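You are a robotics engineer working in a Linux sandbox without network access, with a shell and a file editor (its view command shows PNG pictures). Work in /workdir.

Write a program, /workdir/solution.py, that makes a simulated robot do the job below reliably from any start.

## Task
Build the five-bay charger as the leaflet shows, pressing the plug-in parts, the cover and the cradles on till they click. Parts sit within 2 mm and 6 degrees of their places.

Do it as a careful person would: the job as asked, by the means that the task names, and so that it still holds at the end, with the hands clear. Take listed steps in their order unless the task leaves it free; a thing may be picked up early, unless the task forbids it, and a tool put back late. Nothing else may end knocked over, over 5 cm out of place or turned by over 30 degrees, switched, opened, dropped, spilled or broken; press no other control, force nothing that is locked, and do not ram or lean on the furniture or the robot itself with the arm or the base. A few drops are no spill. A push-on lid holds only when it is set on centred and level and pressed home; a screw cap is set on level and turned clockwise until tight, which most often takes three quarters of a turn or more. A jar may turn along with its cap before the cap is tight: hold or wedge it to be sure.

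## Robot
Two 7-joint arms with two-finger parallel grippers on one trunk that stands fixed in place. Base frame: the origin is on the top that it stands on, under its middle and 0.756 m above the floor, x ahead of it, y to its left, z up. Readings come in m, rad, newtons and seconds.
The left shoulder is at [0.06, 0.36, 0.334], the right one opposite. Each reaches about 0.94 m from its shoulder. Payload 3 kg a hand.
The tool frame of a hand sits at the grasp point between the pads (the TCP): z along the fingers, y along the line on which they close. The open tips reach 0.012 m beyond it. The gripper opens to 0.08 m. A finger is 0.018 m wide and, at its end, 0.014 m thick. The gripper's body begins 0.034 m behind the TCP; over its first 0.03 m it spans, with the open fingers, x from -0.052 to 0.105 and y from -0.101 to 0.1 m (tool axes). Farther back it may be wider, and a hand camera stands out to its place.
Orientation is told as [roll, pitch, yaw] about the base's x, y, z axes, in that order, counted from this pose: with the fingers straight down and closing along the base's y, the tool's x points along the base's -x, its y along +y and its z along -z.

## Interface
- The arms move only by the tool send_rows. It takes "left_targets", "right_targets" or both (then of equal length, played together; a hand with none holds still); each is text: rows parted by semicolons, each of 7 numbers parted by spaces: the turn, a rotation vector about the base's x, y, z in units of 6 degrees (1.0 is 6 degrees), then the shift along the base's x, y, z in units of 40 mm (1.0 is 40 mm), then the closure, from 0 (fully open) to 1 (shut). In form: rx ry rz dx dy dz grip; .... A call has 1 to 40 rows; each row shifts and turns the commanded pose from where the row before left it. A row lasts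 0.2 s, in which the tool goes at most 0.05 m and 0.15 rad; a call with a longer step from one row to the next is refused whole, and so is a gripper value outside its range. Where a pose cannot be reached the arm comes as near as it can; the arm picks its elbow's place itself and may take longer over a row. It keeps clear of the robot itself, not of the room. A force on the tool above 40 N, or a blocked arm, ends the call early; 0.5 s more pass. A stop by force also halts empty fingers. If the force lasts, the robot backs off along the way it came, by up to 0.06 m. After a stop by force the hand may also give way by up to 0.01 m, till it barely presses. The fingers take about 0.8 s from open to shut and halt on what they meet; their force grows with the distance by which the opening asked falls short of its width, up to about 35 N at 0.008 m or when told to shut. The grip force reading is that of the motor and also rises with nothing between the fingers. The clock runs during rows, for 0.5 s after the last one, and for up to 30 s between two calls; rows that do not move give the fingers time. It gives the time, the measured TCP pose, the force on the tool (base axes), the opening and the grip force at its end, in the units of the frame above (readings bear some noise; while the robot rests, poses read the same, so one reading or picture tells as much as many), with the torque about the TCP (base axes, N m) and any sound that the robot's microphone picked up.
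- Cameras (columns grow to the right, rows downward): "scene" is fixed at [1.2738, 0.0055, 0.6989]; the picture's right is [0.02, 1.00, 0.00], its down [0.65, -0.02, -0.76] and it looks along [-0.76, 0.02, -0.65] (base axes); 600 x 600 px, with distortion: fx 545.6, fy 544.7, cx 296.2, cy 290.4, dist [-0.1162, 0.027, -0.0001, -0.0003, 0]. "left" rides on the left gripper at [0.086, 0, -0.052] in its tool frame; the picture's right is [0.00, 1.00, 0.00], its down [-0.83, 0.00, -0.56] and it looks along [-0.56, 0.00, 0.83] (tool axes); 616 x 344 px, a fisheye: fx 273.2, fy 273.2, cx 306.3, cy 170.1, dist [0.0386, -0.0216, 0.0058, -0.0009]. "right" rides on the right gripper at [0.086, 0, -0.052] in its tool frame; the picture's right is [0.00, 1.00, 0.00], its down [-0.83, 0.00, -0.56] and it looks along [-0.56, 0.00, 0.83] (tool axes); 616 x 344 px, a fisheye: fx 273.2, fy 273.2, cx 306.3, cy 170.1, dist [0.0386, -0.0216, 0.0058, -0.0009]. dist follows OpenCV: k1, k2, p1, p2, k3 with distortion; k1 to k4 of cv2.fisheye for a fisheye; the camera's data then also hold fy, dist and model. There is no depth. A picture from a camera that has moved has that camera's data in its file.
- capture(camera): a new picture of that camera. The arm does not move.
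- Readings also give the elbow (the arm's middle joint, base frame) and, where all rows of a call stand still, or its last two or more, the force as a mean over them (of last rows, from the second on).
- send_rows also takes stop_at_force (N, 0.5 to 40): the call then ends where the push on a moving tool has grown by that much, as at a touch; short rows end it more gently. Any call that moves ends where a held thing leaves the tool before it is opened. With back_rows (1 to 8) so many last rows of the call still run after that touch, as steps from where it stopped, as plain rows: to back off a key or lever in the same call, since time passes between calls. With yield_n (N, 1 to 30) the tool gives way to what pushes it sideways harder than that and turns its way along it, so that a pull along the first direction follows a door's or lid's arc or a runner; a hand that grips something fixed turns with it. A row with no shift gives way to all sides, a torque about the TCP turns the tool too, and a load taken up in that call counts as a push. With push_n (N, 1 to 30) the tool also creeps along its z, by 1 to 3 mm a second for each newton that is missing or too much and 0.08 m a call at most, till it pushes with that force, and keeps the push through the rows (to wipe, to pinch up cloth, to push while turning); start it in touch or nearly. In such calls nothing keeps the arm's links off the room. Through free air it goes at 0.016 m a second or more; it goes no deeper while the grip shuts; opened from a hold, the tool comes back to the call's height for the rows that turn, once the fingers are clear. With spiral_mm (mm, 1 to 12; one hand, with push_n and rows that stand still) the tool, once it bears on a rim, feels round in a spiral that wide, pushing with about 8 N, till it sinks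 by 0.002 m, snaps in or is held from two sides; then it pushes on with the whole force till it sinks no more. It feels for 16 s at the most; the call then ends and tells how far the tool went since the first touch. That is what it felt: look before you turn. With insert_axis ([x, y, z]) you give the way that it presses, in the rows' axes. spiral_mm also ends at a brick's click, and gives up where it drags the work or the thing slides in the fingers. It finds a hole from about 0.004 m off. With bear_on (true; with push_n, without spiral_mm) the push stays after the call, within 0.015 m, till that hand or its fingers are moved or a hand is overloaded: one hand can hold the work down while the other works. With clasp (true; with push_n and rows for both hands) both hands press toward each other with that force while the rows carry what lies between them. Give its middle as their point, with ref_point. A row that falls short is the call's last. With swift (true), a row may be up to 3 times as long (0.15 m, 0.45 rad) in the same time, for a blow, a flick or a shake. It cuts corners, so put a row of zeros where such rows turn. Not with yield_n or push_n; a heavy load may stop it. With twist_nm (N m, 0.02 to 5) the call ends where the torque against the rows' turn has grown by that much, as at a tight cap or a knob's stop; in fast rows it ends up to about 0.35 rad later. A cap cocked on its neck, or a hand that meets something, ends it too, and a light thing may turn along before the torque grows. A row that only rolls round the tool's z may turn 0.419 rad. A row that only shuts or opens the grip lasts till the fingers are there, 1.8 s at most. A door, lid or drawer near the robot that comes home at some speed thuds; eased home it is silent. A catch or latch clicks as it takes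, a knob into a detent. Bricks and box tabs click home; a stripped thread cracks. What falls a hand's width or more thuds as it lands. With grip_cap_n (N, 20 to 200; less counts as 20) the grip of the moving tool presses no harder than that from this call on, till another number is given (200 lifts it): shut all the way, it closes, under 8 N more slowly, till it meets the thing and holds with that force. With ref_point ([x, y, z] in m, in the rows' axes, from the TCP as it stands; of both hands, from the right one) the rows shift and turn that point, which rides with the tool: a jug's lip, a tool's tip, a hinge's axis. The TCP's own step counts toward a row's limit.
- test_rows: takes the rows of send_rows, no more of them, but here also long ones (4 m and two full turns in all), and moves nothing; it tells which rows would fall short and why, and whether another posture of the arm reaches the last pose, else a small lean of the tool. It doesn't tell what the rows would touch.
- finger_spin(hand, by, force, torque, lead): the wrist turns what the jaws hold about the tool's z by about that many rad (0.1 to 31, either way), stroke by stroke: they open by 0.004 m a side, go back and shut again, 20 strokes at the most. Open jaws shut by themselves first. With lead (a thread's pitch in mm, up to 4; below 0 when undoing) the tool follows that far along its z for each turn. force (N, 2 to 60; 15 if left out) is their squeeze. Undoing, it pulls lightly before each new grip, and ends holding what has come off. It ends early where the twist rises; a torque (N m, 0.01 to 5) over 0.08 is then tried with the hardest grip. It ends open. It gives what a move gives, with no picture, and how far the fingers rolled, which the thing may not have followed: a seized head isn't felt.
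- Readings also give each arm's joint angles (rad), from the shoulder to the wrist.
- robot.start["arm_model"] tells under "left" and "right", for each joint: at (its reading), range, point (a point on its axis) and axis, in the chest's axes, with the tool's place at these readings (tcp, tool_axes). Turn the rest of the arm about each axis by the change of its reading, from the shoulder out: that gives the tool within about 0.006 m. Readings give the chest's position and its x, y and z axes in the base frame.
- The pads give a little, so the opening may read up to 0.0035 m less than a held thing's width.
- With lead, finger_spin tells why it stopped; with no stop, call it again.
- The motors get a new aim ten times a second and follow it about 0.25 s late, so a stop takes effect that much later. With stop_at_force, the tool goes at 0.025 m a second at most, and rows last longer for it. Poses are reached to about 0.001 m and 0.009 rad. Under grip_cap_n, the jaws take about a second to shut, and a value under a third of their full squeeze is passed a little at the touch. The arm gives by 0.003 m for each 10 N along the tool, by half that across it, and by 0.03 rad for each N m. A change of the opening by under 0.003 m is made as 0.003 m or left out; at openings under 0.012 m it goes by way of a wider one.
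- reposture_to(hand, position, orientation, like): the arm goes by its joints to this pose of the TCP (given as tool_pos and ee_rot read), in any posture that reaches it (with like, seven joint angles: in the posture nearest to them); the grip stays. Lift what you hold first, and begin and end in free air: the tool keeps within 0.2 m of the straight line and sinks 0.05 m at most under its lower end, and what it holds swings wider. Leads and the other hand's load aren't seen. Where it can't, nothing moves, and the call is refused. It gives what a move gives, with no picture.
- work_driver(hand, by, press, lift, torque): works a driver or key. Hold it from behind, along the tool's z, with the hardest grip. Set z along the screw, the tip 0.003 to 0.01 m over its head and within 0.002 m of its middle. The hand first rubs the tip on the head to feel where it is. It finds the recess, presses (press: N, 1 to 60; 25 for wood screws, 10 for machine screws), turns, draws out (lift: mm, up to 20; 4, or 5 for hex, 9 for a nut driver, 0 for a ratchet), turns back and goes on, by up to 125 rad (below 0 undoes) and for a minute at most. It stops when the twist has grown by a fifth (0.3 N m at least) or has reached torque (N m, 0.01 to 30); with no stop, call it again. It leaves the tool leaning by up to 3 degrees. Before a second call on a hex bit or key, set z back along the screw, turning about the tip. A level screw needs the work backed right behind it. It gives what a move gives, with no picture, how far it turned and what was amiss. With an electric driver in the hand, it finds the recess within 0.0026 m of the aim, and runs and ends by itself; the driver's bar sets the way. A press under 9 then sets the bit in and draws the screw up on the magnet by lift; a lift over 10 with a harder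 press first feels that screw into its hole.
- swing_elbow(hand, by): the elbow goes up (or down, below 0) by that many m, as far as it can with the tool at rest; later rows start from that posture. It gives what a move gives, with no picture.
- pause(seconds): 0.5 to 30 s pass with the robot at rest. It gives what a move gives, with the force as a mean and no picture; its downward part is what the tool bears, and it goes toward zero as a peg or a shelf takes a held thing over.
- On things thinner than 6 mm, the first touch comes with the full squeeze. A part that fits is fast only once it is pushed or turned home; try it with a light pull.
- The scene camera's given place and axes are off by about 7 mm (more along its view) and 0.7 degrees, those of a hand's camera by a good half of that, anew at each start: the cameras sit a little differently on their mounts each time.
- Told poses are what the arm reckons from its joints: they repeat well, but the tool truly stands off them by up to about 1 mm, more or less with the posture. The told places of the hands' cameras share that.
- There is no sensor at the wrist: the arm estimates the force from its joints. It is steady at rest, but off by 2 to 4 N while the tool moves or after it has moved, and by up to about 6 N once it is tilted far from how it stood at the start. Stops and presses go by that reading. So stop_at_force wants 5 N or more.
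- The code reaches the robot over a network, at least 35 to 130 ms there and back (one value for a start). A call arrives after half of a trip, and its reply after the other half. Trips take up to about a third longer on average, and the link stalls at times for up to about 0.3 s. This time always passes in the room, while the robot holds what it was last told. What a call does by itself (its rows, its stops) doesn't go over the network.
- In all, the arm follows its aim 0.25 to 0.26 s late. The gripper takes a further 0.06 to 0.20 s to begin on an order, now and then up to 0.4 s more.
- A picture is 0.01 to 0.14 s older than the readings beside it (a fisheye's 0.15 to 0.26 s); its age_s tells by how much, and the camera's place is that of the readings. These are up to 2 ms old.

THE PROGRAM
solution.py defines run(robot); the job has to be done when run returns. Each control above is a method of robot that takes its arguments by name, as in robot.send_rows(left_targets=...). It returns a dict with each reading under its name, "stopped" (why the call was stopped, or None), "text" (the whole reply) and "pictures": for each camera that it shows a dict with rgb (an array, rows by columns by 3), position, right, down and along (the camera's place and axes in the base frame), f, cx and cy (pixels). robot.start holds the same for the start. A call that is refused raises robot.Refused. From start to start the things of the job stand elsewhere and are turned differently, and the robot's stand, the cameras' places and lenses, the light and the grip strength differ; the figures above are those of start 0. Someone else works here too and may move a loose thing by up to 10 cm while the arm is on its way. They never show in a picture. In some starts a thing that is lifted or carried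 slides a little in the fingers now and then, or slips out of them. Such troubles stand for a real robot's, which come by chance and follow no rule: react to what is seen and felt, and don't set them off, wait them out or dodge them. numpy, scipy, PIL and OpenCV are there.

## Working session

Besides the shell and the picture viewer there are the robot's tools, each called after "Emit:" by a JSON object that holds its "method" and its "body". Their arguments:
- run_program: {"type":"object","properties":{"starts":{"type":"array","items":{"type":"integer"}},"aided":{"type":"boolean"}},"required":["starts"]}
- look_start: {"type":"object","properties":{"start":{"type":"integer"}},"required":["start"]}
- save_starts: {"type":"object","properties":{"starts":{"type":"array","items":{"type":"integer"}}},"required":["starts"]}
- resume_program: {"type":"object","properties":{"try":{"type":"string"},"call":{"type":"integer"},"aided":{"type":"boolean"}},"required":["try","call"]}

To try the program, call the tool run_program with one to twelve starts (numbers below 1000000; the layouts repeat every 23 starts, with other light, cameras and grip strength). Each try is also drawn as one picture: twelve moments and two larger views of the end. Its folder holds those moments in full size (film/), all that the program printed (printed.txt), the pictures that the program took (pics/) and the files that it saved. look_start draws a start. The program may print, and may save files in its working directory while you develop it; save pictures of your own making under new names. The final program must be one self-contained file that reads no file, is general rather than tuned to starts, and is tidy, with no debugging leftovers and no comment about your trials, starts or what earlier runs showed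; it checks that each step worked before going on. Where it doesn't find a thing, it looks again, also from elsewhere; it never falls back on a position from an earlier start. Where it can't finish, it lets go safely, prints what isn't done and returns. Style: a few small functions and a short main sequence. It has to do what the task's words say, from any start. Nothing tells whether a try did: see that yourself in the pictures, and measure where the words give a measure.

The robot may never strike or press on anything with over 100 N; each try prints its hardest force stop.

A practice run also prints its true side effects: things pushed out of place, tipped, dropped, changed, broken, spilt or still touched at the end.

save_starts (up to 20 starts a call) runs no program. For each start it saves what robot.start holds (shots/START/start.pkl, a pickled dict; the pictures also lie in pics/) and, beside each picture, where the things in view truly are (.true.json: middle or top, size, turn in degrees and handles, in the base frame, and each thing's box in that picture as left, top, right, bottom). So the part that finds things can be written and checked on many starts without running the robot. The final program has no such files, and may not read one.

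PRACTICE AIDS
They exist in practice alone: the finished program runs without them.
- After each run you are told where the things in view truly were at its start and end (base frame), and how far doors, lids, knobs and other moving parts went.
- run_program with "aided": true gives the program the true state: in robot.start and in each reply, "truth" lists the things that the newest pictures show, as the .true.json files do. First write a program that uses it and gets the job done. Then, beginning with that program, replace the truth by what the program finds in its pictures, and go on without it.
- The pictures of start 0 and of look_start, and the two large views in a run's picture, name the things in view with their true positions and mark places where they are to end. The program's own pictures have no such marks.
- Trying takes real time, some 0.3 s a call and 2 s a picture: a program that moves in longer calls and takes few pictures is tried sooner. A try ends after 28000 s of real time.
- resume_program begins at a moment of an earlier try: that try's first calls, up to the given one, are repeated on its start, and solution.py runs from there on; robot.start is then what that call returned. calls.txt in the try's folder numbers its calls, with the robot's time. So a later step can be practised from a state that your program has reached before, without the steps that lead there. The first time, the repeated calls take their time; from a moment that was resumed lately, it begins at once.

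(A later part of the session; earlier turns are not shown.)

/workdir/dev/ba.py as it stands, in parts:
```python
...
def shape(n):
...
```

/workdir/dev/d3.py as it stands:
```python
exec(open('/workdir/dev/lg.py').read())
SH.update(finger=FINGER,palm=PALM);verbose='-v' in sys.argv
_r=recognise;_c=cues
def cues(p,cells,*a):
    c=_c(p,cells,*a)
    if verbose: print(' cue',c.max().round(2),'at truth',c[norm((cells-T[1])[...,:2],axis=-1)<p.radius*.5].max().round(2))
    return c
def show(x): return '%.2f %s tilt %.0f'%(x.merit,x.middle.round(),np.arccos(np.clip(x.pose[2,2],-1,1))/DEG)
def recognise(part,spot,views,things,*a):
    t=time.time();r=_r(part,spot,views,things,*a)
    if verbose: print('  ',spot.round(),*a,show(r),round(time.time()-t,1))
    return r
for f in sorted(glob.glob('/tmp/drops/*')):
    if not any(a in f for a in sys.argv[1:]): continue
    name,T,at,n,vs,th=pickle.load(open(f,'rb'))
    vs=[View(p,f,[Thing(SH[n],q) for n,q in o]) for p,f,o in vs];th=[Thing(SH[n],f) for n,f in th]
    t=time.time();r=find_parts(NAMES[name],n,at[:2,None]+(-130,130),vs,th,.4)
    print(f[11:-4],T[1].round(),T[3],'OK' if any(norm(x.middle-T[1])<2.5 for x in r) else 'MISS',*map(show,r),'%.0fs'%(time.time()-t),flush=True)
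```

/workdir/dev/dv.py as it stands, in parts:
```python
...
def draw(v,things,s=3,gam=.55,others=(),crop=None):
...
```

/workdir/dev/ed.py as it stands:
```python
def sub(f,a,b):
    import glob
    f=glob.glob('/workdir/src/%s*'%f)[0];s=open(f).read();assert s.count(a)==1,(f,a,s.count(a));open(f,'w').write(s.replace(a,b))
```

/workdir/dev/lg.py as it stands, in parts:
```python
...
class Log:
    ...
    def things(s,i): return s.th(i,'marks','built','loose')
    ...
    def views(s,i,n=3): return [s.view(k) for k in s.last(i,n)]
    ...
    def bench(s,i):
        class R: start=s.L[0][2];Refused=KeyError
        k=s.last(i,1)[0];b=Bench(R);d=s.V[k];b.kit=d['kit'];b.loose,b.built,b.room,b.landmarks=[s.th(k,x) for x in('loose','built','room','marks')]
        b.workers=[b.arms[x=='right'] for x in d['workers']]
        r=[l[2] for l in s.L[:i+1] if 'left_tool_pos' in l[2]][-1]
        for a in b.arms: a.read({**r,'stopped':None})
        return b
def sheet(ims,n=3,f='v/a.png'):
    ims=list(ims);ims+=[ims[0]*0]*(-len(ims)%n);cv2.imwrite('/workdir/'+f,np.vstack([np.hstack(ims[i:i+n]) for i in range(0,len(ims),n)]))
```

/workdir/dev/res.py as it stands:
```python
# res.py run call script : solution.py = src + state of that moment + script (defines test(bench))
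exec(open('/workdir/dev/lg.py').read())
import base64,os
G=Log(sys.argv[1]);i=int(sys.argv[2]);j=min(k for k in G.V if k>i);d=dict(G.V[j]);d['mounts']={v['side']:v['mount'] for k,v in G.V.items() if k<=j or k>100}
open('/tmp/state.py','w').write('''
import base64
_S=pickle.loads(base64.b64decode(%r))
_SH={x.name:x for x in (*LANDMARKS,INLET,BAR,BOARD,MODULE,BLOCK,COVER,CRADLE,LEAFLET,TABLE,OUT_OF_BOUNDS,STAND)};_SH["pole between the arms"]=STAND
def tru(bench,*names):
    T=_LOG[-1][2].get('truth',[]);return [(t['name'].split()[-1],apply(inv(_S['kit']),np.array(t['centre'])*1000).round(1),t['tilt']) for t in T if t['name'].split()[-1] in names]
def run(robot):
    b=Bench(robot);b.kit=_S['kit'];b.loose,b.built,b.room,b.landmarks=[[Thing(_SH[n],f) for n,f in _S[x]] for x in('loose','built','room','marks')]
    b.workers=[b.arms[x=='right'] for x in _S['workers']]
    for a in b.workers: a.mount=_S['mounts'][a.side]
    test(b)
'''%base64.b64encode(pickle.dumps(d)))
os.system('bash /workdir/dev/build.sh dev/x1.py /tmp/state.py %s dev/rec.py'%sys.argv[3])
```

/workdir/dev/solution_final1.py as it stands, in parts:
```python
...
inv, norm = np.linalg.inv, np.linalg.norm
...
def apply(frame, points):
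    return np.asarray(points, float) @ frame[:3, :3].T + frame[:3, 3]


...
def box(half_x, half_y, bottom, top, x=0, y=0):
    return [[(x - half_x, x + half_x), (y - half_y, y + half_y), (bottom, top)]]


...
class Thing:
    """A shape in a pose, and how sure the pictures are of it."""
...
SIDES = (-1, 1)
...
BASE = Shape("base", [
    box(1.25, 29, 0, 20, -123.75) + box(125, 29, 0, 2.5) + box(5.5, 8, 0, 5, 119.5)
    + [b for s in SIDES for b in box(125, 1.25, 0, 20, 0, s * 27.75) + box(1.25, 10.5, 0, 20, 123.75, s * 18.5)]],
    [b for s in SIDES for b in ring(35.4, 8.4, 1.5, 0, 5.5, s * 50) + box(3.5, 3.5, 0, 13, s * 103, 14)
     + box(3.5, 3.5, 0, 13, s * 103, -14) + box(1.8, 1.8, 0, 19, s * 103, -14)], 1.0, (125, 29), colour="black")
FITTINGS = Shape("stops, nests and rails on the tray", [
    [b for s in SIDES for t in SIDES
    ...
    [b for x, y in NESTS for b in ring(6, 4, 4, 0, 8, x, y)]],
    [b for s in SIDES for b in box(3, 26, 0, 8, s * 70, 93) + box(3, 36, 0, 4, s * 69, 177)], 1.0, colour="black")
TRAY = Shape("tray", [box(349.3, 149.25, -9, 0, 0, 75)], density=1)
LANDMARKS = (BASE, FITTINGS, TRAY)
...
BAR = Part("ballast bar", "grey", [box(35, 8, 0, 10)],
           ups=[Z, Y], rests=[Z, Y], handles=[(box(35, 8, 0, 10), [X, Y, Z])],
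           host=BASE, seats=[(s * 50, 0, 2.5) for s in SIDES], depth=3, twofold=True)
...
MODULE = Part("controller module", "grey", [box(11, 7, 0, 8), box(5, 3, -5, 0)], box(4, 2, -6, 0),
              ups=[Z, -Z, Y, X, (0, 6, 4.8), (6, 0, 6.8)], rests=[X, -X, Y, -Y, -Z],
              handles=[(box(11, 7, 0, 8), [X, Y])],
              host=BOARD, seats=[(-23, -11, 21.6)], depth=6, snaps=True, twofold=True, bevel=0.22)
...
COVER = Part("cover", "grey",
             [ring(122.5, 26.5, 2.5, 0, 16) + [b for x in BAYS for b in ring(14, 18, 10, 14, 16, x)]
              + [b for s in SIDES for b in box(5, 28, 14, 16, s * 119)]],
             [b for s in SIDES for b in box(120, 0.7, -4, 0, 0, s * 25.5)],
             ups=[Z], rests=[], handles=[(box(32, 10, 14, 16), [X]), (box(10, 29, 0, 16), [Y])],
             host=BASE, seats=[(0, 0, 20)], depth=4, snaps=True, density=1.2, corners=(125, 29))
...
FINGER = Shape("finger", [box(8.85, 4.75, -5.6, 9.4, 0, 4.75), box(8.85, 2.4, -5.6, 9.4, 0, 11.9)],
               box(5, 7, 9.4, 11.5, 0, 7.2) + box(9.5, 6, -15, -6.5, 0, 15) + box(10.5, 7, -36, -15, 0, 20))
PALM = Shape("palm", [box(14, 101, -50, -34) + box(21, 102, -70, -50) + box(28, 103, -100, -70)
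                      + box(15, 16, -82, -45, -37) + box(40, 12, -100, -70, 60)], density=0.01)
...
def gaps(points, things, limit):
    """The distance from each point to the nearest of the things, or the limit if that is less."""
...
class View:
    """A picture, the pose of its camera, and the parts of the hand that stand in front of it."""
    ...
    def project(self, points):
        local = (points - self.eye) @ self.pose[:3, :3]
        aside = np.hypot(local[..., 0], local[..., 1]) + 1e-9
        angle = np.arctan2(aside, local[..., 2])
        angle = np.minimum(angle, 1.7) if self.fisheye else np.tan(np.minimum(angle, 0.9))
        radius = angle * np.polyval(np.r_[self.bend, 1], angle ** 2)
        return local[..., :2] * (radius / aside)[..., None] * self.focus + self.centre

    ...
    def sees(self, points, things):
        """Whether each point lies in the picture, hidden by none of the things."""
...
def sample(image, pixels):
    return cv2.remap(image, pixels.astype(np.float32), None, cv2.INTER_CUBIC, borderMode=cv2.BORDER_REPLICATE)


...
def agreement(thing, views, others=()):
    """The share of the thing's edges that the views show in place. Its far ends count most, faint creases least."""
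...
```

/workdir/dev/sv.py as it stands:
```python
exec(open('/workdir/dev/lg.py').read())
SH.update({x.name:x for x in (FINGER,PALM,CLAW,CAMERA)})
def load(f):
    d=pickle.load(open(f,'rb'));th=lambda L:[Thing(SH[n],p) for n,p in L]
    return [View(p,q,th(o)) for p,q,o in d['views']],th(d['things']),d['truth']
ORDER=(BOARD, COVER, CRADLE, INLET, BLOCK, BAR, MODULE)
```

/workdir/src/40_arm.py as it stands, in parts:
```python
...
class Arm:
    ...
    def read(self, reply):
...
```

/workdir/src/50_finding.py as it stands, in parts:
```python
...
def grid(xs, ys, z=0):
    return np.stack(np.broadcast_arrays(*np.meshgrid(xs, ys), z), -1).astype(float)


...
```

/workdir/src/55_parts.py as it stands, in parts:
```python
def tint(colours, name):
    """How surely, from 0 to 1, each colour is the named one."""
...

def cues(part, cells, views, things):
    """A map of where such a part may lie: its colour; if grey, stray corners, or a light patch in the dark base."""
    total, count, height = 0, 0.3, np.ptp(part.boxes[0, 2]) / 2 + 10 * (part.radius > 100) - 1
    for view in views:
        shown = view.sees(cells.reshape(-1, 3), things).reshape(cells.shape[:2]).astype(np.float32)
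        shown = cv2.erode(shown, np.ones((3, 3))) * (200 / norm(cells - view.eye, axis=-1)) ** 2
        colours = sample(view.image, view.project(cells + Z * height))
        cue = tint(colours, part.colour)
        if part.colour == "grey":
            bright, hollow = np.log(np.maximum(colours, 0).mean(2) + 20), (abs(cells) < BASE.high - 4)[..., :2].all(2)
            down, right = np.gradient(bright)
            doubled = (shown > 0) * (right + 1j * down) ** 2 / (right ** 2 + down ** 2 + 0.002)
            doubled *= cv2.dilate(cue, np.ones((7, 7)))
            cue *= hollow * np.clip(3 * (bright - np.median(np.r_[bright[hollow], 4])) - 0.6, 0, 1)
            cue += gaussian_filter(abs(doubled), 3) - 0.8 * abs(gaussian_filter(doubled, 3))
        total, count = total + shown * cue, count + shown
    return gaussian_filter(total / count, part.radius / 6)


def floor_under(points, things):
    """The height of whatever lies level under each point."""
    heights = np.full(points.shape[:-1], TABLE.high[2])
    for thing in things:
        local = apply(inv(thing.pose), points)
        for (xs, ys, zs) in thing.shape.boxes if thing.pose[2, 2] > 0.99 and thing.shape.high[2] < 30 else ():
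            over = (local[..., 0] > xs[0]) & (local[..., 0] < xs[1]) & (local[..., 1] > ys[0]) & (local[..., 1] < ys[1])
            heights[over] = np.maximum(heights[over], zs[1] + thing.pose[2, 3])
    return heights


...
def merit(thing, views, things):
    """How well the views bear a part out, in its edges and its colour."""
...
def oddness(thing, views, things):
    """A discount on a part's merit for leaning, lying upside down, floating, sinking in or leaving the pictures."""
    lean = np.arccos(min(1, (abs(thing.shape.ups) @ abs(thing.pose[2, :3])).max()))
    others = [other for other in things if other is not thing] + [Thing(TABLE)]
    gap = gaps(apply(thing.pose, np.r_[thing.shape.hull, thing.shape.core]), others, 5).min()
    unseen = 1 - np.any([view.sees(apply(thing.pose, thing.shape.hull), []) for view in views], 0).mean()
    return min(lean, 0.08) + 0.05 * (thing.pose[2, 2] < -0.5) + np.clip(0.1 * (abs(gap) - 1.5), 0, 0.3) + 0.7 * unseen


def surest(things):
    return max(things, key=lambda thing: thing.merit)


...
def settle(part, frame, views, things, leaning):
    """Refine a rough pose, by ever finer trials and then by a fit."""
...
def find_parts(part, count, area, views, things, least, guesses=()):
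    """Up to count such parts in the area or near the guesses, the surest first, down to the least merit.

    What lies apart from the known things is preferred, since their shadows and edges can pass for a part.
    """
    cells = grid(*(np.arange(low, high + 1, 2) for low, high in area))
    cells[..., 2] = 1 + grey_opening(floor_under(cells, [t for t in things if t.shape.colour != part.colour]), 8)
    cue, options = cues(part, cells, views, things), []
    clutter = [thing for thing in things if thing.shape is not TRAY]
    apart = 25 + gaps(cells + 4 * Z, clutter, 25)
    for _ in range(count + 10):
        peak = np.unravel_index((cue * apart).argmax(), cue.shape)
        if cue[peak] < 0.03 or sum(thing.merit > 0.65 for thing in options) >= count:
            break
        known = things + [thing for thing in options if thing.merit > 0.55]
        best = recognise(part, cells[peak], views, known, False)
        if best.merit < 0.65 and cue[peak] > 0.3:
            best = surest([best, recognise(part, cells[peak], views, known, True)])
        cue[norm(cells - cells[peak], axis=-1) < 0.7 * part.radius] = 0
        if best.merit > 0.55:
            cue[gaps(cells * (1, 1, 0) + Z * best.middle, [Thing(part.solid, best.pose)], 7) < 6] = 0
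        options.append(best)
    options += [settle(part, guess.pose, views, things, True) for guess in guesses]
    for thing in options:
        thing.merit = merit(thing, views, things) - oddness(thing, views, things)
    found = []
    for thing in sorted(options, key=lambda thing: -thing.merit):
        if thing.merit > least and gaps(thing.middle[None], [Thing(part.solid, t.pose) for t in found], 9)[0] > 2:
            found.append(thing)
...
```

```bash
cd /workdir && export OMP_NUM_THREADS=1 OPENBLAS_NUM_THREADS=1; python3 - <<'E'
exec(open('/workdir/dev/ed.py').read())
sub('55','np.clip(3 * (bright - np.median(np.r_[bright[hollow], 4])) - 0.6, 0, 1)','np.clip(8 * (bright - np.median(np.r_[bright[hollow], 4]) - 0.2), 0, 2.5)')
E
cat > dev/d4.py <<'E'
exec(open('/workdir/dev/lg.py').read())
L=Log('046_start1');ims=[]
for i in (867,1029):
    vs=L.views(i);b=L.bench(i);cv=[t for t in b.loose if t.shape is COVER][0];th=b.things(cv)
    r=settle(COVER,cv.pose,vs,th,True)
    print(r.merit,r.middle,'agree',agreement(r,vs,th),'merit',merit(r,vs,th),'odd',oddness(r,vs,th),gaps(apply(r.pose,np.r_[COVER.hull,COVER.core]),th,5).min(),[round(agreement(r,[v],th),2) for v in vs])
    ims+=[draw(v,[r],1.5,1,th,crop=(r.middle,250)) for v in vs]
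sheet(ims[:3],3)
E
(python3 dev/d3.py -v module  > /tmp/a1 & python3 dev/d4.py; wait); cat /tmp/a1 | grep -v "False 0.[0-4].*  [578]\.\] tilt"
```

```text
0.38354353127575286 [-10.23  33.68  25.32] agree 0.6125218809918755 merit 0.6125218809918755 odd 0.2289783497161227 -2.989783497161227 [np.float64(0.66), np.float64(0.51), np.float64(0.63)]
0.33867663167602374 [-9.86 34.   25.13] agree 0.5742332931620563 merit 0.5742332931620563 odd 0.23555666148603255 -3.055566614860325 [np.float64(0.58), np.float64(0.52), np.float64(0.6)]
 cue 0.72 at truth 0.49
   [76. 10. 16.] False 0.36 [83. 15. 23.] tilt 0 0.3
   [76. 10. 16.] True 0.27 [81. 13. 28.] tilt 42 0.7
   [76. -2. 16.] False 0.29 [67. -2. 23.] tilt 41 0.3
   [76. -2. 16.] True 0.30 [ 87. -10.  19.] tilt 33 0.6
   [ 84. -10.  16.] False 0.31 [ 91. -13.  23.] tilt 41 0.3
   [ 84. -10.  16.] True 0.29 [ 87. -10.  19.] tilt 30 0.7
   [66. -6. 16.] False 0.31 [62.  0. 22.] tilt 0 0.3
   [66. -6. 16.] True 0.25 [61. -9. 20.] tilt 39 0.7
   [66.  6. 16.] False 0.30 [62. 10. 22.] tilt 0 0.3
   [66.  6. 16.] True 0.25 [62. 15. 22.] tilt 10 0.7
   [-106.    6.   16.] False 0.30 [-109.   15.   22.] tilt 0 0.3
   [-106.    6.   16.] True 0.25 [-114.   15.   14.] tilt 17 0.7
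   [86. 16. 16.] False 0.35 [83. 15. 23.] tilt 0 0.3
   [86. 16. 16.] True 0.26 [91. 15. 24.] tilt 8 0.7
   [-42. -14.  16.] False 0.38 [-41. -18.  22.] tilt 0 0.3
   [-42. -14.  16.] True 0.63 [-41. -23.  20.] tilt 30 0.6
046_start11_225_module [-39. -22.  20.] 24 OK 0.63 [-41. -23.  20.] tilt 30 9s
```

View /workdir/v/a.png

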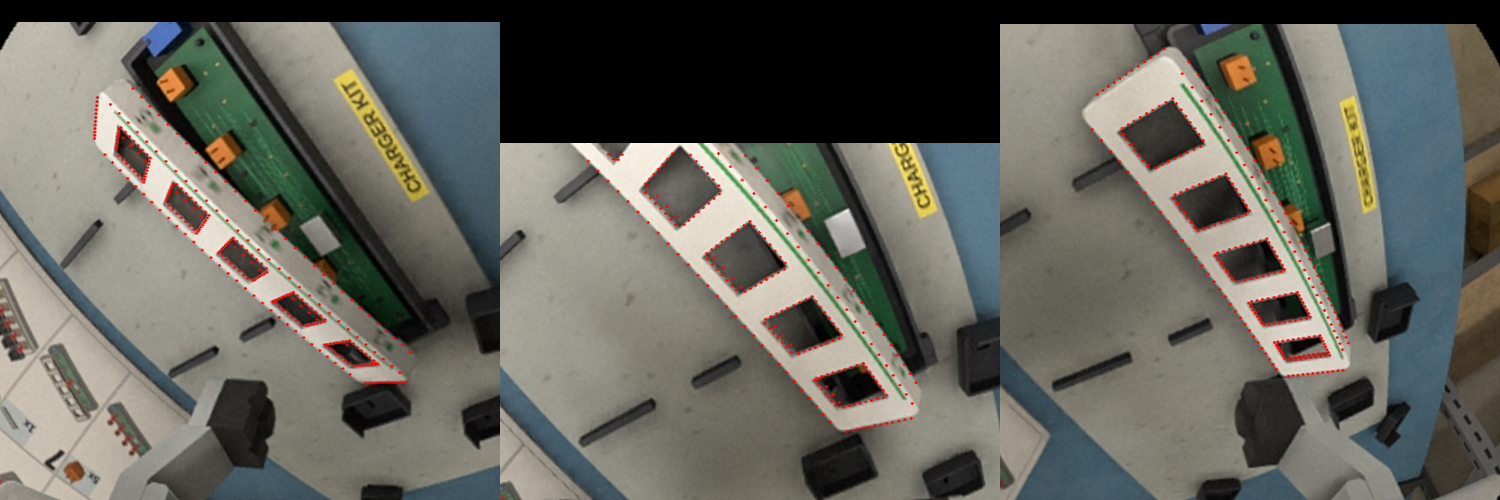

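```bash
cd /workdir && export OMP_NUM_THREADS=1 OPENBLAS_NUM_THREADS=1; python3 - <<'E'
exec(open('/workdir/dev/ed.py').read())
sub('55','''    gap = gaps(apply(thing.pose, np.r_[thing.shape.hull, thing.shape.core]), others, 5).min()
''','''    gap = gaps(apply(thing.pose, np.r_[thing.shape.hull, thing.shape.core]), others, 8).min()
    adrift = np.clip(abs(gap) - max(1.5, thing.shape.radius / 32), 0, 3)
''')
sub('55','np.clip(0.1 * (abs(gap) - 1.5), 0, 0.3)','0.1 * adrift')
E
cat > dev/d5.py <<'E'
exec(open('/workdir/dev/lg.py').read())
SH.update(finger=FINGER,palm=PALM)
name,T,at,n,vs,th=pickle.load(open(glob.glob('/tmp/drops/*module*')[0],'rb'))
vs=[View(p,f,[Thing(SH[n],q) for n,q in o]) for p,f,o in vs];th=[Thing(SH[n],f) for n,f in th]
P=np.array([(76,10,19),(76,-2,19),(-106,6,19),(-40,-20,19),(-40,-16,19),(20,0,19),(-70,-10,19),(0,60,0)],float)
for v in vs: print(*sample(v.image,v.project(P)[None])[0].round(),v.sees(P-3*Z,th)*1)
E
python3 dev/d5.py
```

```text
[107. 121. 102.] [102. 115.  95.] [22. 28. 25.] [92. 92. 90.] [61. 67. 62.] [44. 72. 49.] [20. 64. 35.] [83. 84. 74.] [1 1 1 1 1 1 1 0]
[36. 88. 56.] [39. 90. 57.] [13. 30. 19.] [123. 123. 122.] [122. 123. 121.] [52. 91. 64.] [17. 52. 29.] [ 98. 100.  94.] [1 1 1 1 1 1 1 0]
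[30. 89. 53.] [34. 94. 57.] [113. 123. 104.] [192. 193. 193.] [148. 151. 149.] [ 38. 104.  62.] [ 78. 103.  78.] [158. 160. 149.] [1 1 1 1 1 1 1 0]
```

```bash
cd /workdir && export OMP_NUM_THREADS=1 OPENBLAS_NUM_THREADS=1; ls /tmp/sv | wc -l; cat dev/sv2.py dev/gs.py
```

```text
38
exec(open('/workdir/dev/sv.py').read())
for f in sorted(glob.glob('/tmp/sv/*'))[int(sys.argv[1])::2]:
    V,A,tr=load(f);line=f[8:];T=[t for t in A if t.shape not in ORDER];t0=time.time()
    for part in ORDER:
        F=find_parts(part,len(part.seats),AREA,V,T,0.33);T+=F
        P=[t[1] for t in tr if t[0]==part.name.split()[-1]]
        e=[min(norm(p-t.middle) for p in P) for t in F]
        line+=' | %s %.2f %.1f%s'%(part.name.split()[-1],min(t.merit for t in F),max(e),' !!!!'*int(max(e)>6 or len(F)<len(part.seats)))
    print(line,'%.0fs'%(time.time()-t0),flush=True)
# cache the first survey of every aided log
exec(open('/workdir/dev/lg.py').read())
import os
os.makedirs('/tmp/sv',exist_ok=True)
for f in sorted(glob.glob('runs/0*/notes.txt'))[int(sys.argv[1])::2]:
    run=f.split('/')[1]
    if int(run[:3])<13 or not os.path.exists(f.replace('notes.txt','log.pkl')): continue
    S=[int(l[1:l.index(']')]) for l in open(f) if '] survey' in l]
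    if not S or S[0]>110 or 'cal ' not in open(f).read()[:400]: continue
    try:
        L=Log(run);i=S[0];V=L.views(i,15);k=min(k for k in L.V if k>i)
        tr=[]
        for j in L.last(i,15)[::-1]:
            for t in L.truth(j):
                if not any(u[0]==t[0] and norm(u[1]-t[1])<5 for u in tr): tr.append(t)
        pickle.dump(dict(views=[(v.picture,v.pose,[(t.shape.name,t.pose) for t in v.own]) for v in V],things=[(t.shape.name,t.pose) for t in L.things(k)+L.th(k,'room')[:1]],truth=tr),open('/tmp/sv/'+run,'wb'))
    except Exception as e: print(run,repr(e))
```

```bash
cd /workdir && export OMP_NUM_THREADS=1 OPENBLAS_NUM_THREADS=1; cat > dev/sv3.py <<'E'
exec(open('/workdir/dev/sv.py').read())
for f in sorted(glob.glob('/tmp/sv/*'))[int(sys.argv[1])::2]:
    V,A,tr=load(f);T=[t for t in A if t.shape not in (BAR,MODULE)]
    cells=grid(np.arange(-130,131,2),np.arange(-30,31,2));cells[...,2]=1+grey_opening(floor_under(cells,T),8)
    print('%.2f'%cues(MODULE,cells,V,T).max(),end=' ',flush=True)
E
(python3 dev/sv3.py 0 > /tmp/a1 & python3 dev/sv3.py 1 > /tmp/a2; wait); cat /tmp/a1 /tmp/a2
```

```text
0.26 0.13 0.21 0.11 0.13 0.12 0.19 0.13 0.20 0.15 0.12 0.17 0.20 0.12 0.25 0.18 0.12 0.11 0.11 0.17 0.12 0.14 0.29 0.20 0.17 0.31 0.12 0.13 0.23 0.16 0.36 0.18 0.18 0.21 0.14 0.16 0.27 0.14 
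```

```bash
cd /workdir && export OMP_NUM_THREADS=1 OPENBLAS_NUM_THREADS=1; python3 - <<'E'
exec(open('/workdir/dev/ed.py').read())
p='/workdir/src/55_parts.py';s=open(p).read()
i=s.index('def cues(');j=s.index('def floor_under')
s=s[:i]+'''def cues(part, cells, views, things):
    """Maps of where such a part may lie: of its colour or, if grey, of stray corners and light patches in the base."""
    total, count, height = 0, 0.3, np.ptp(part.boxes[0, 2]) / 2 + 10 * (part.radius > 100) - 1
    in_base = (abs(cells) < BASE.high - 4)[..., :2].all(2)
    for view in views:
        shown = view.sees(cells.reshape(-1, 3), things).reshape(cells.shape[:2]).astype(np.float32)
        shown = cv2.erode(shown, np.ones((3, 3))) * (200 / norm(cells - view.eye, axis=-1)) ** 2
        colours = sample(view.image, view.project(cells + Z * height))
        maps = [tint(colours, part.colour)]
        if part.colour == "grey":
            bright = np.log(np.maximum(colours, 0).mean(2) + 20)
            down, right = np.gradient(bright)
            doubled = (shown > 0) * (right + 1j * down) ** 2 / (right ** 2 + down ** 2 + 0.002)
            doubled *= cv2.dilate(maps[0], np.ones((7, 7)))
            maps = [gaussian_filter(abs(doubled), 3) - 0.8 * abs(gaussian_filter(doubled, 3)),
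                    maps[0] * in_base * np.clip(8 * (bright - np.median(np.r_[bright[in_base], 4]) - 0.2), 0, 2.5)]
        total, count = total + shown * maps, count + shown
    return gaussian_filter(total / count, part.radius / 6, axes=(1, 2))


'''+s[j:]
open(p,'w').write(s)
sub('55','cue, options = cues(part, cells, views, things), []','maps, options = cues(part, cells, views, things), []')
sub('55','    for _ in range(count + 10):\n','    for cue, _ in itertools.product(maps, range(count + 10)):\n')
sub('55','''>= count:
            break''','''>= count:
            continue''')
sub('55','cue[norm(cells - cells[peak], axis=-1) < 0.7 * part.radius] = 0','maps[:, norm(cells - cells[peak], axis=-1) < 0.7 * part.radius] *= maps[:, :1, 0] * 0')
sub('55','maps[:, norm(cells - cells[peak], axis=-1) < 0.7 * part.radius] *= maps[:, :1, 0] * 0','cue[norm(cells - cells[peak], axis=-1) < 0.7 * part.radius] = 0')
sub('55','            cue[gaps(cells','            maps[:, gaps(cells')
E
grep -n "cues(" src/*.py; sed -i "s/c\[norm((cells-T/c[:,norm((cells-T/" dev/d3.py; (python3 dev/d3.py start1 > /tmp/a1 & python3 dev/d3.py start2 start4 start7 > /tmp/a2; wait); cat /tmp/a1 /tmp/a2
```

```text
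src/55_parts.py:16:def cues(part, cells, views, things):
src/55_parts.py:152:    maps, options = cues(part, cells, views, things), []
046_start10_188_board [14. 50.  8.] 2 OK 0.73 [14. 49.  8.] tilt 2 2s
046_start10_213_board [12. 47. 14.] 31 OK 0.69 [12. 47. 14.] tilt 29 5s
046_start10_337_block [-113.  -15.   20.] 78 OK 0.66 [-112.  -15.   20.] tilt 79 1s
046_start11_225_module [-39. -22.  20.] 24 MISS 0.50 [  9. -55.   8.] tilt 41 13s
046_start1_446_block [59. 68.  5.] 90 OK 0.70 [59. 68.  6.] tilt 90 0s
046_start1_712_block [-112.   78.    5.] 90 OK 0.73 [-112.   78.    6.] tilt 90 0s
046_start1_810_cover [-9. 34. 24.] 29 OK 0.55 [-9. 34. 25.] tilt 30 30s
046_start2_129_bar [ 76. -13.  15.] 96 OK 0.55 [ 77. -14.  14.] tilt 90 15s
046_start4_116_inlet [149.  58.   7.] 0 OK 0.86 [149.  57.   7.] tilt 0 1s
046_start4_269_board [25. 55.  8.] 13 OK 0.61 [24. 54.  8.] tilt 14 10s
046_start4_467_block [46. 84.  6.] 90 OK 0.69 [47. 84.  6.] tilt 90 0s
046_start4_750_cover [19. 42. 19.] 25 OK 0.58 [19. 42. 20.] tilt 26 25s
046_start4_886_cradle [-68.  19.  50.] 0 OK 0.80 [-197.  -53.   14.] tilt 0 0.72 [-68.  19.  51.] tilt 0 4s
046_start4_88_inlet [124.  69.   7.] 0 OK 0.87 [124.  68.   7.] tilt 0 1s
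046_start4_986_cradle [-2. 80.  9.] 166 OK 0.64 [-2. 80.  9.] tilt 167 14s
046_start7_121_bar [60. 16.  9.] 21 OK 0.62 [61. 17.  8.] tilt 0 12s
046_start7_168_bar [71. -1. 13.] 90 MISS 0.61 [60. 16.  8.] tilt 0 0.57 [ -4. -34.  28.] tilt 90 20s
```

```bash
cd /workdir && export OMP_NUM_THREADS=1 OPENBLAS_NUM_THREADS=1; python3 dev/d3.py -v module | tail -23
```

```text
   [76. 10. 16.] False 0.36 [83. 15. 23.] tilt 0 0.3
   [76. 10. 16.] True 0.27 [81. 13. 28.] tilt 42 0.7
   [76. -2. 16.] False 0.29 [67. -2. 23.] tilt 41 0.3
   [76. -2. 16.] True 0.30 [ 87. -10.  19.] tilt 33 0.7
   [ 84. -10.  16.] False 0.31 [ 91. -13.  23.] tilt 41 0.3
   [ 84. -10.  16.] True 0.29 [ 87. -10.  19.] tilt 30 0.7
   [66. -6. 16.] False 0.31 [62.  0. 22.] tilt 0 0.3
   [66. -6. 16.] True 0.25 [61. -9. 20.] tilt 39 0.7
   [66.  6. 16.] False 0.30 [62. 10. 22.] tilt 0 0.3
   [66.  6. 16.] True 0.25 [62. 15. 22.] tilt 10 0.7
   [-104.    6.   16.] False 0.30 [-109.   15.   22.] tilt 0 0.3
   [-104.    6.   16.] True 0.24 [-116.   15.   15.] tilt 21 0.7
   [86. 16. 16.] False 0.35 [83. 15. 23.] tilt 0 0.3
   [86. 16. 16.] True 0.26 [91. 15. 24.] tilt 8 0.7
   [ 74. -14.  16.] False 0.29 [73. -9. 21.] tilt 51 0.3
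   [ 74. -14.  16.] True 0.29 [ 87. -10.  19.] tilt 34 0.7
   [-42. -16.  16.] False 0.39 [-41. -17.  22.] tilt 0 0.3
   [-42. -16.  16.] True 0.57 [-41. -22.  20.] tilt 24 0.6
   [68. 18. 16.] False 0.29 [61. 15. 22.] tilt 0 0.3
   [68. 18. 16.] True 0.26 [66. 16. 23.] tilt 22 0.7
   [-104.   -6.   16.] False 0.26 [-97.  -7.  22.] tilt 51 0.3
   [-104.   -6.   16.] True 0.29 [-94. -12.  15.] tilt 35 0.7
046_start11_225_module [-39. -22.  20.] 24 MISS 0.50 [  9. -55.   8.] tilt 41 14s
```

```bash
cd /workdir && export OMP_NUM_THREADS=1 OPENBLAS_NUM_THREADS=1; cat > dev/sv4.py <<'E'
exec(open('/workdir/dev/sv.py').read())
for f in sorted(glob.glob('/tmp/sv/*'))[::4]:
    V,A,tr=load(f);cells=grid(np.arange(-150,151,1),np.arange(-74,-30,1));tot=0;n=0
    for v in V:
        s=v.sees(cells.reshape(-1,3)+Z*.5,A).reshape(cells.shape[:2])*(200/norm(cells-v.eye,axis=-1))**2;c=np.log(np.maximum(sample(v.image,v.project(cells)),0)+8);tot=tot+s*(c[...,1]-c[...,2]);n=n+s
    P=cells[tot/(n+1e-3)>.45];print(f[8:],np.percentile(P[:,:2],(0.5,99.5),axis=0).T.ravel() if len(P) else None)
E
python3 dev/sv4.py
```

```text
013_start0 [-42.  42. -70. -60.]
015_start2 [-42.    41.67 -70.   -60.  ]
016_start1 [-42.  42. -70. -60.]
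016_start3 [-42.    42.   -70.33 -60.  ]
027_start49 [-42.  42. -70. -60.]
027_start64 [-41.  42. -70. -60.]
027_start68 [-42.  42. -70. -60.]
028_start73 [  1.  42. -70. -60.]
028_start81 [-41.  41. -70. -61.]
031_start2309 [-42.  42. -70. -60.]
```

```bash
cd /workdir && export OMP_NUM_THREADS=1 OPENBLAS_NUM_THREADS=1; python3 - <<'E'
exec(open('/workdir/dev/ed.py').read())
sub('20','''    [b for s in SIDES for b in box(3, 26, 0, 8, s * 70, 93) + box(3, 36, 0, 4, s * 69, 177)], 1.0, colour="black")''',
'''    [b for s in SIDES for b in box(3, 26, 0, 8, s * 70, 93) + box(3, 36, 0, 4, s * 69, 177)]
    + box(44, 8, 0, 0.1, 0, -63), 1.0, colour="black")''')
sub('20','"stops, nests and rails on the tray"','"stops, nests, rails and label on the tray"')
sub('55','if best.merit < 0.65 and cue[peak] > 0.3:','if best.merit < 0.65 and maps[:, norm(cells - best.middle, axis=-1) < 0.7 * part.radius].max(initial=cue[peak]) > 0.3:')
sub('55','''        if best.merit < 0.65 and maps[:, norm(cells - best.middle, axis=-1) < 0.7 * part.radius].max(initial=cue[peak]) > 0.3:
            best = surest([best, recognise(part, cells[peak], views, known, True)])
''','''        if best.merit < 0.65 and cue[peak] > 0.3:
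            best = surest([best, recognise(part, cells[peak], views, known, True)])
        elif 0.5 < best.merit < 0.65 and in_base(best.middle):
            best = surest([best, recognise(part, best.middle, views, known, True)])
''')
sub('55','''    in_base = (abs(cells) < BASE.high - 4)[..., :2].all(2)
''','''    hollow = in_base(cells)
''')
sub('55','maps[0] * in_base * np.clip(8 * (bright - np.median(np.r_[bright[in_base], 4])','maps[0] * hollow * np.clip(8 * (bright - np.median(np.r_[bright[hollow], 4])')
sub('55','def cues(','''def in_base(points):
    return (abs(points) < BASE.high - 4)[..., :2].all(-1)


def cues(''')
E
sed -i 's/SH\["pole between the arms"\]=STAND/SH["pole between the arms"]=STAND;SH["stops, nests and rails on the tray"]=FITTINGS/' dev/lg.py; sed -i 's/_SH\["pole between the arms"\]=STAND/_SH["pole between the arms"]=STAND;_SH["stops, nests and rails on the tray"]=FITTINGS/' dev/res.py
(python3 dev/d3.py module > /tmp/a1 & python3 dev/d3.py bar > /tmp/a2; wait); cat /tmp/a1 /tmp/a2; (python3 dev/sv2.py 0 > /tmp/s0 2>&1 & python3 dev/sv2.py 1 > /tmp/s1 2>&1; wait); cat /tmp/s0 /tmp/s1 | grep -c . ; grep '!!' /tmp/s0 /tmp/s1
```

```text
046_start11_225_module [-39. -22.  20.] 24 OK 0.57 [-41. -22.  20.] tilt 24 14s
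046_start2_129_bar [ 76. -13.  15.] 96 OK 0.55 [ 77. -14.  14.] tilt 90 16s
046_start7_121_bar [60. 16.  9.] 21 OK 0.70 [61. 16. 10.] tilt 23 4s
046_start7_168_bar [71. -1. 13.] 90 MISS 0.69 [60. 19. 11.] tilt 0 0.57 [ -4. -34.  28.] tilt 90 24s
10
```

```bash
cd /workdir && cat /tmp/s0 /tmp/s1 | tail -30; ps aux | grep python | head; cat dev/sv.py; cat dev/sv2.py
```

```text
Traceback (most recent call last):
  File "/workdir/dev/sv2.py", line 5, in <module>
    F=find_parts(part,len(part.seats),AREA,V,T,0.33);T+=F
                                      ^^^^
NameError: name 'AREA' is not defined
Traceback (most recent call last):
  File "/workdir/dev/sv2.py", line 5, in <module>
    F=find_parts(part,len(part.seats),AREA,V,T,0.33);T+=F
                                      ^^^^
NameError: name 'AREA' is not defined
agent    16576  0.0  0.0   4320  2652 ?        S    18:30   0:00 grep python
exec(open('/workdir/dev/lg.py').read())
SH.update({x.name:x for x in (FINGER,PALM,CLAW,CAMERA)})
def load(f):
    d=pickle.load(open(f,'rb'));th=lambda L:[Thing(SH[n],p) for n,p in L]
    return [View(p,q,th(o)) for p,q,o in d['views']],th(d['things']),d['truth']
ORDER=(BOARD, COVER, CRADLE, INLET, BLOCK, BAR, MODULE)
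exec(open('/workdir/dev/sv.py').read())
for f in sorted(glob.glob('/tmp/sv/*'))[int(sys.argv[1])::2]:
    V,A,tr=load(f);line=f[8:];T=[t for t in A if t.shape not in ORDER];t0=time.time()
    for part in ORDER:
        F=find_parts(part,len(part.seats),AREA,V,T,0.33);T+=F
        P=[t[1] for t in tr if t[0]==part.name.split()[-1]]
        e=[min(norm(p-t.middle) for p in P) for t in F]
        line+=' | %s %.2f %.1f%s'%(part.name.split()[-1],min(t.merit for t in F),max(e),' !!!!'*int(max(e)>6 or len(F)<len(part.seats)))
    print(line,'%.0fs'%(time.time()-t0),flush=True)
```

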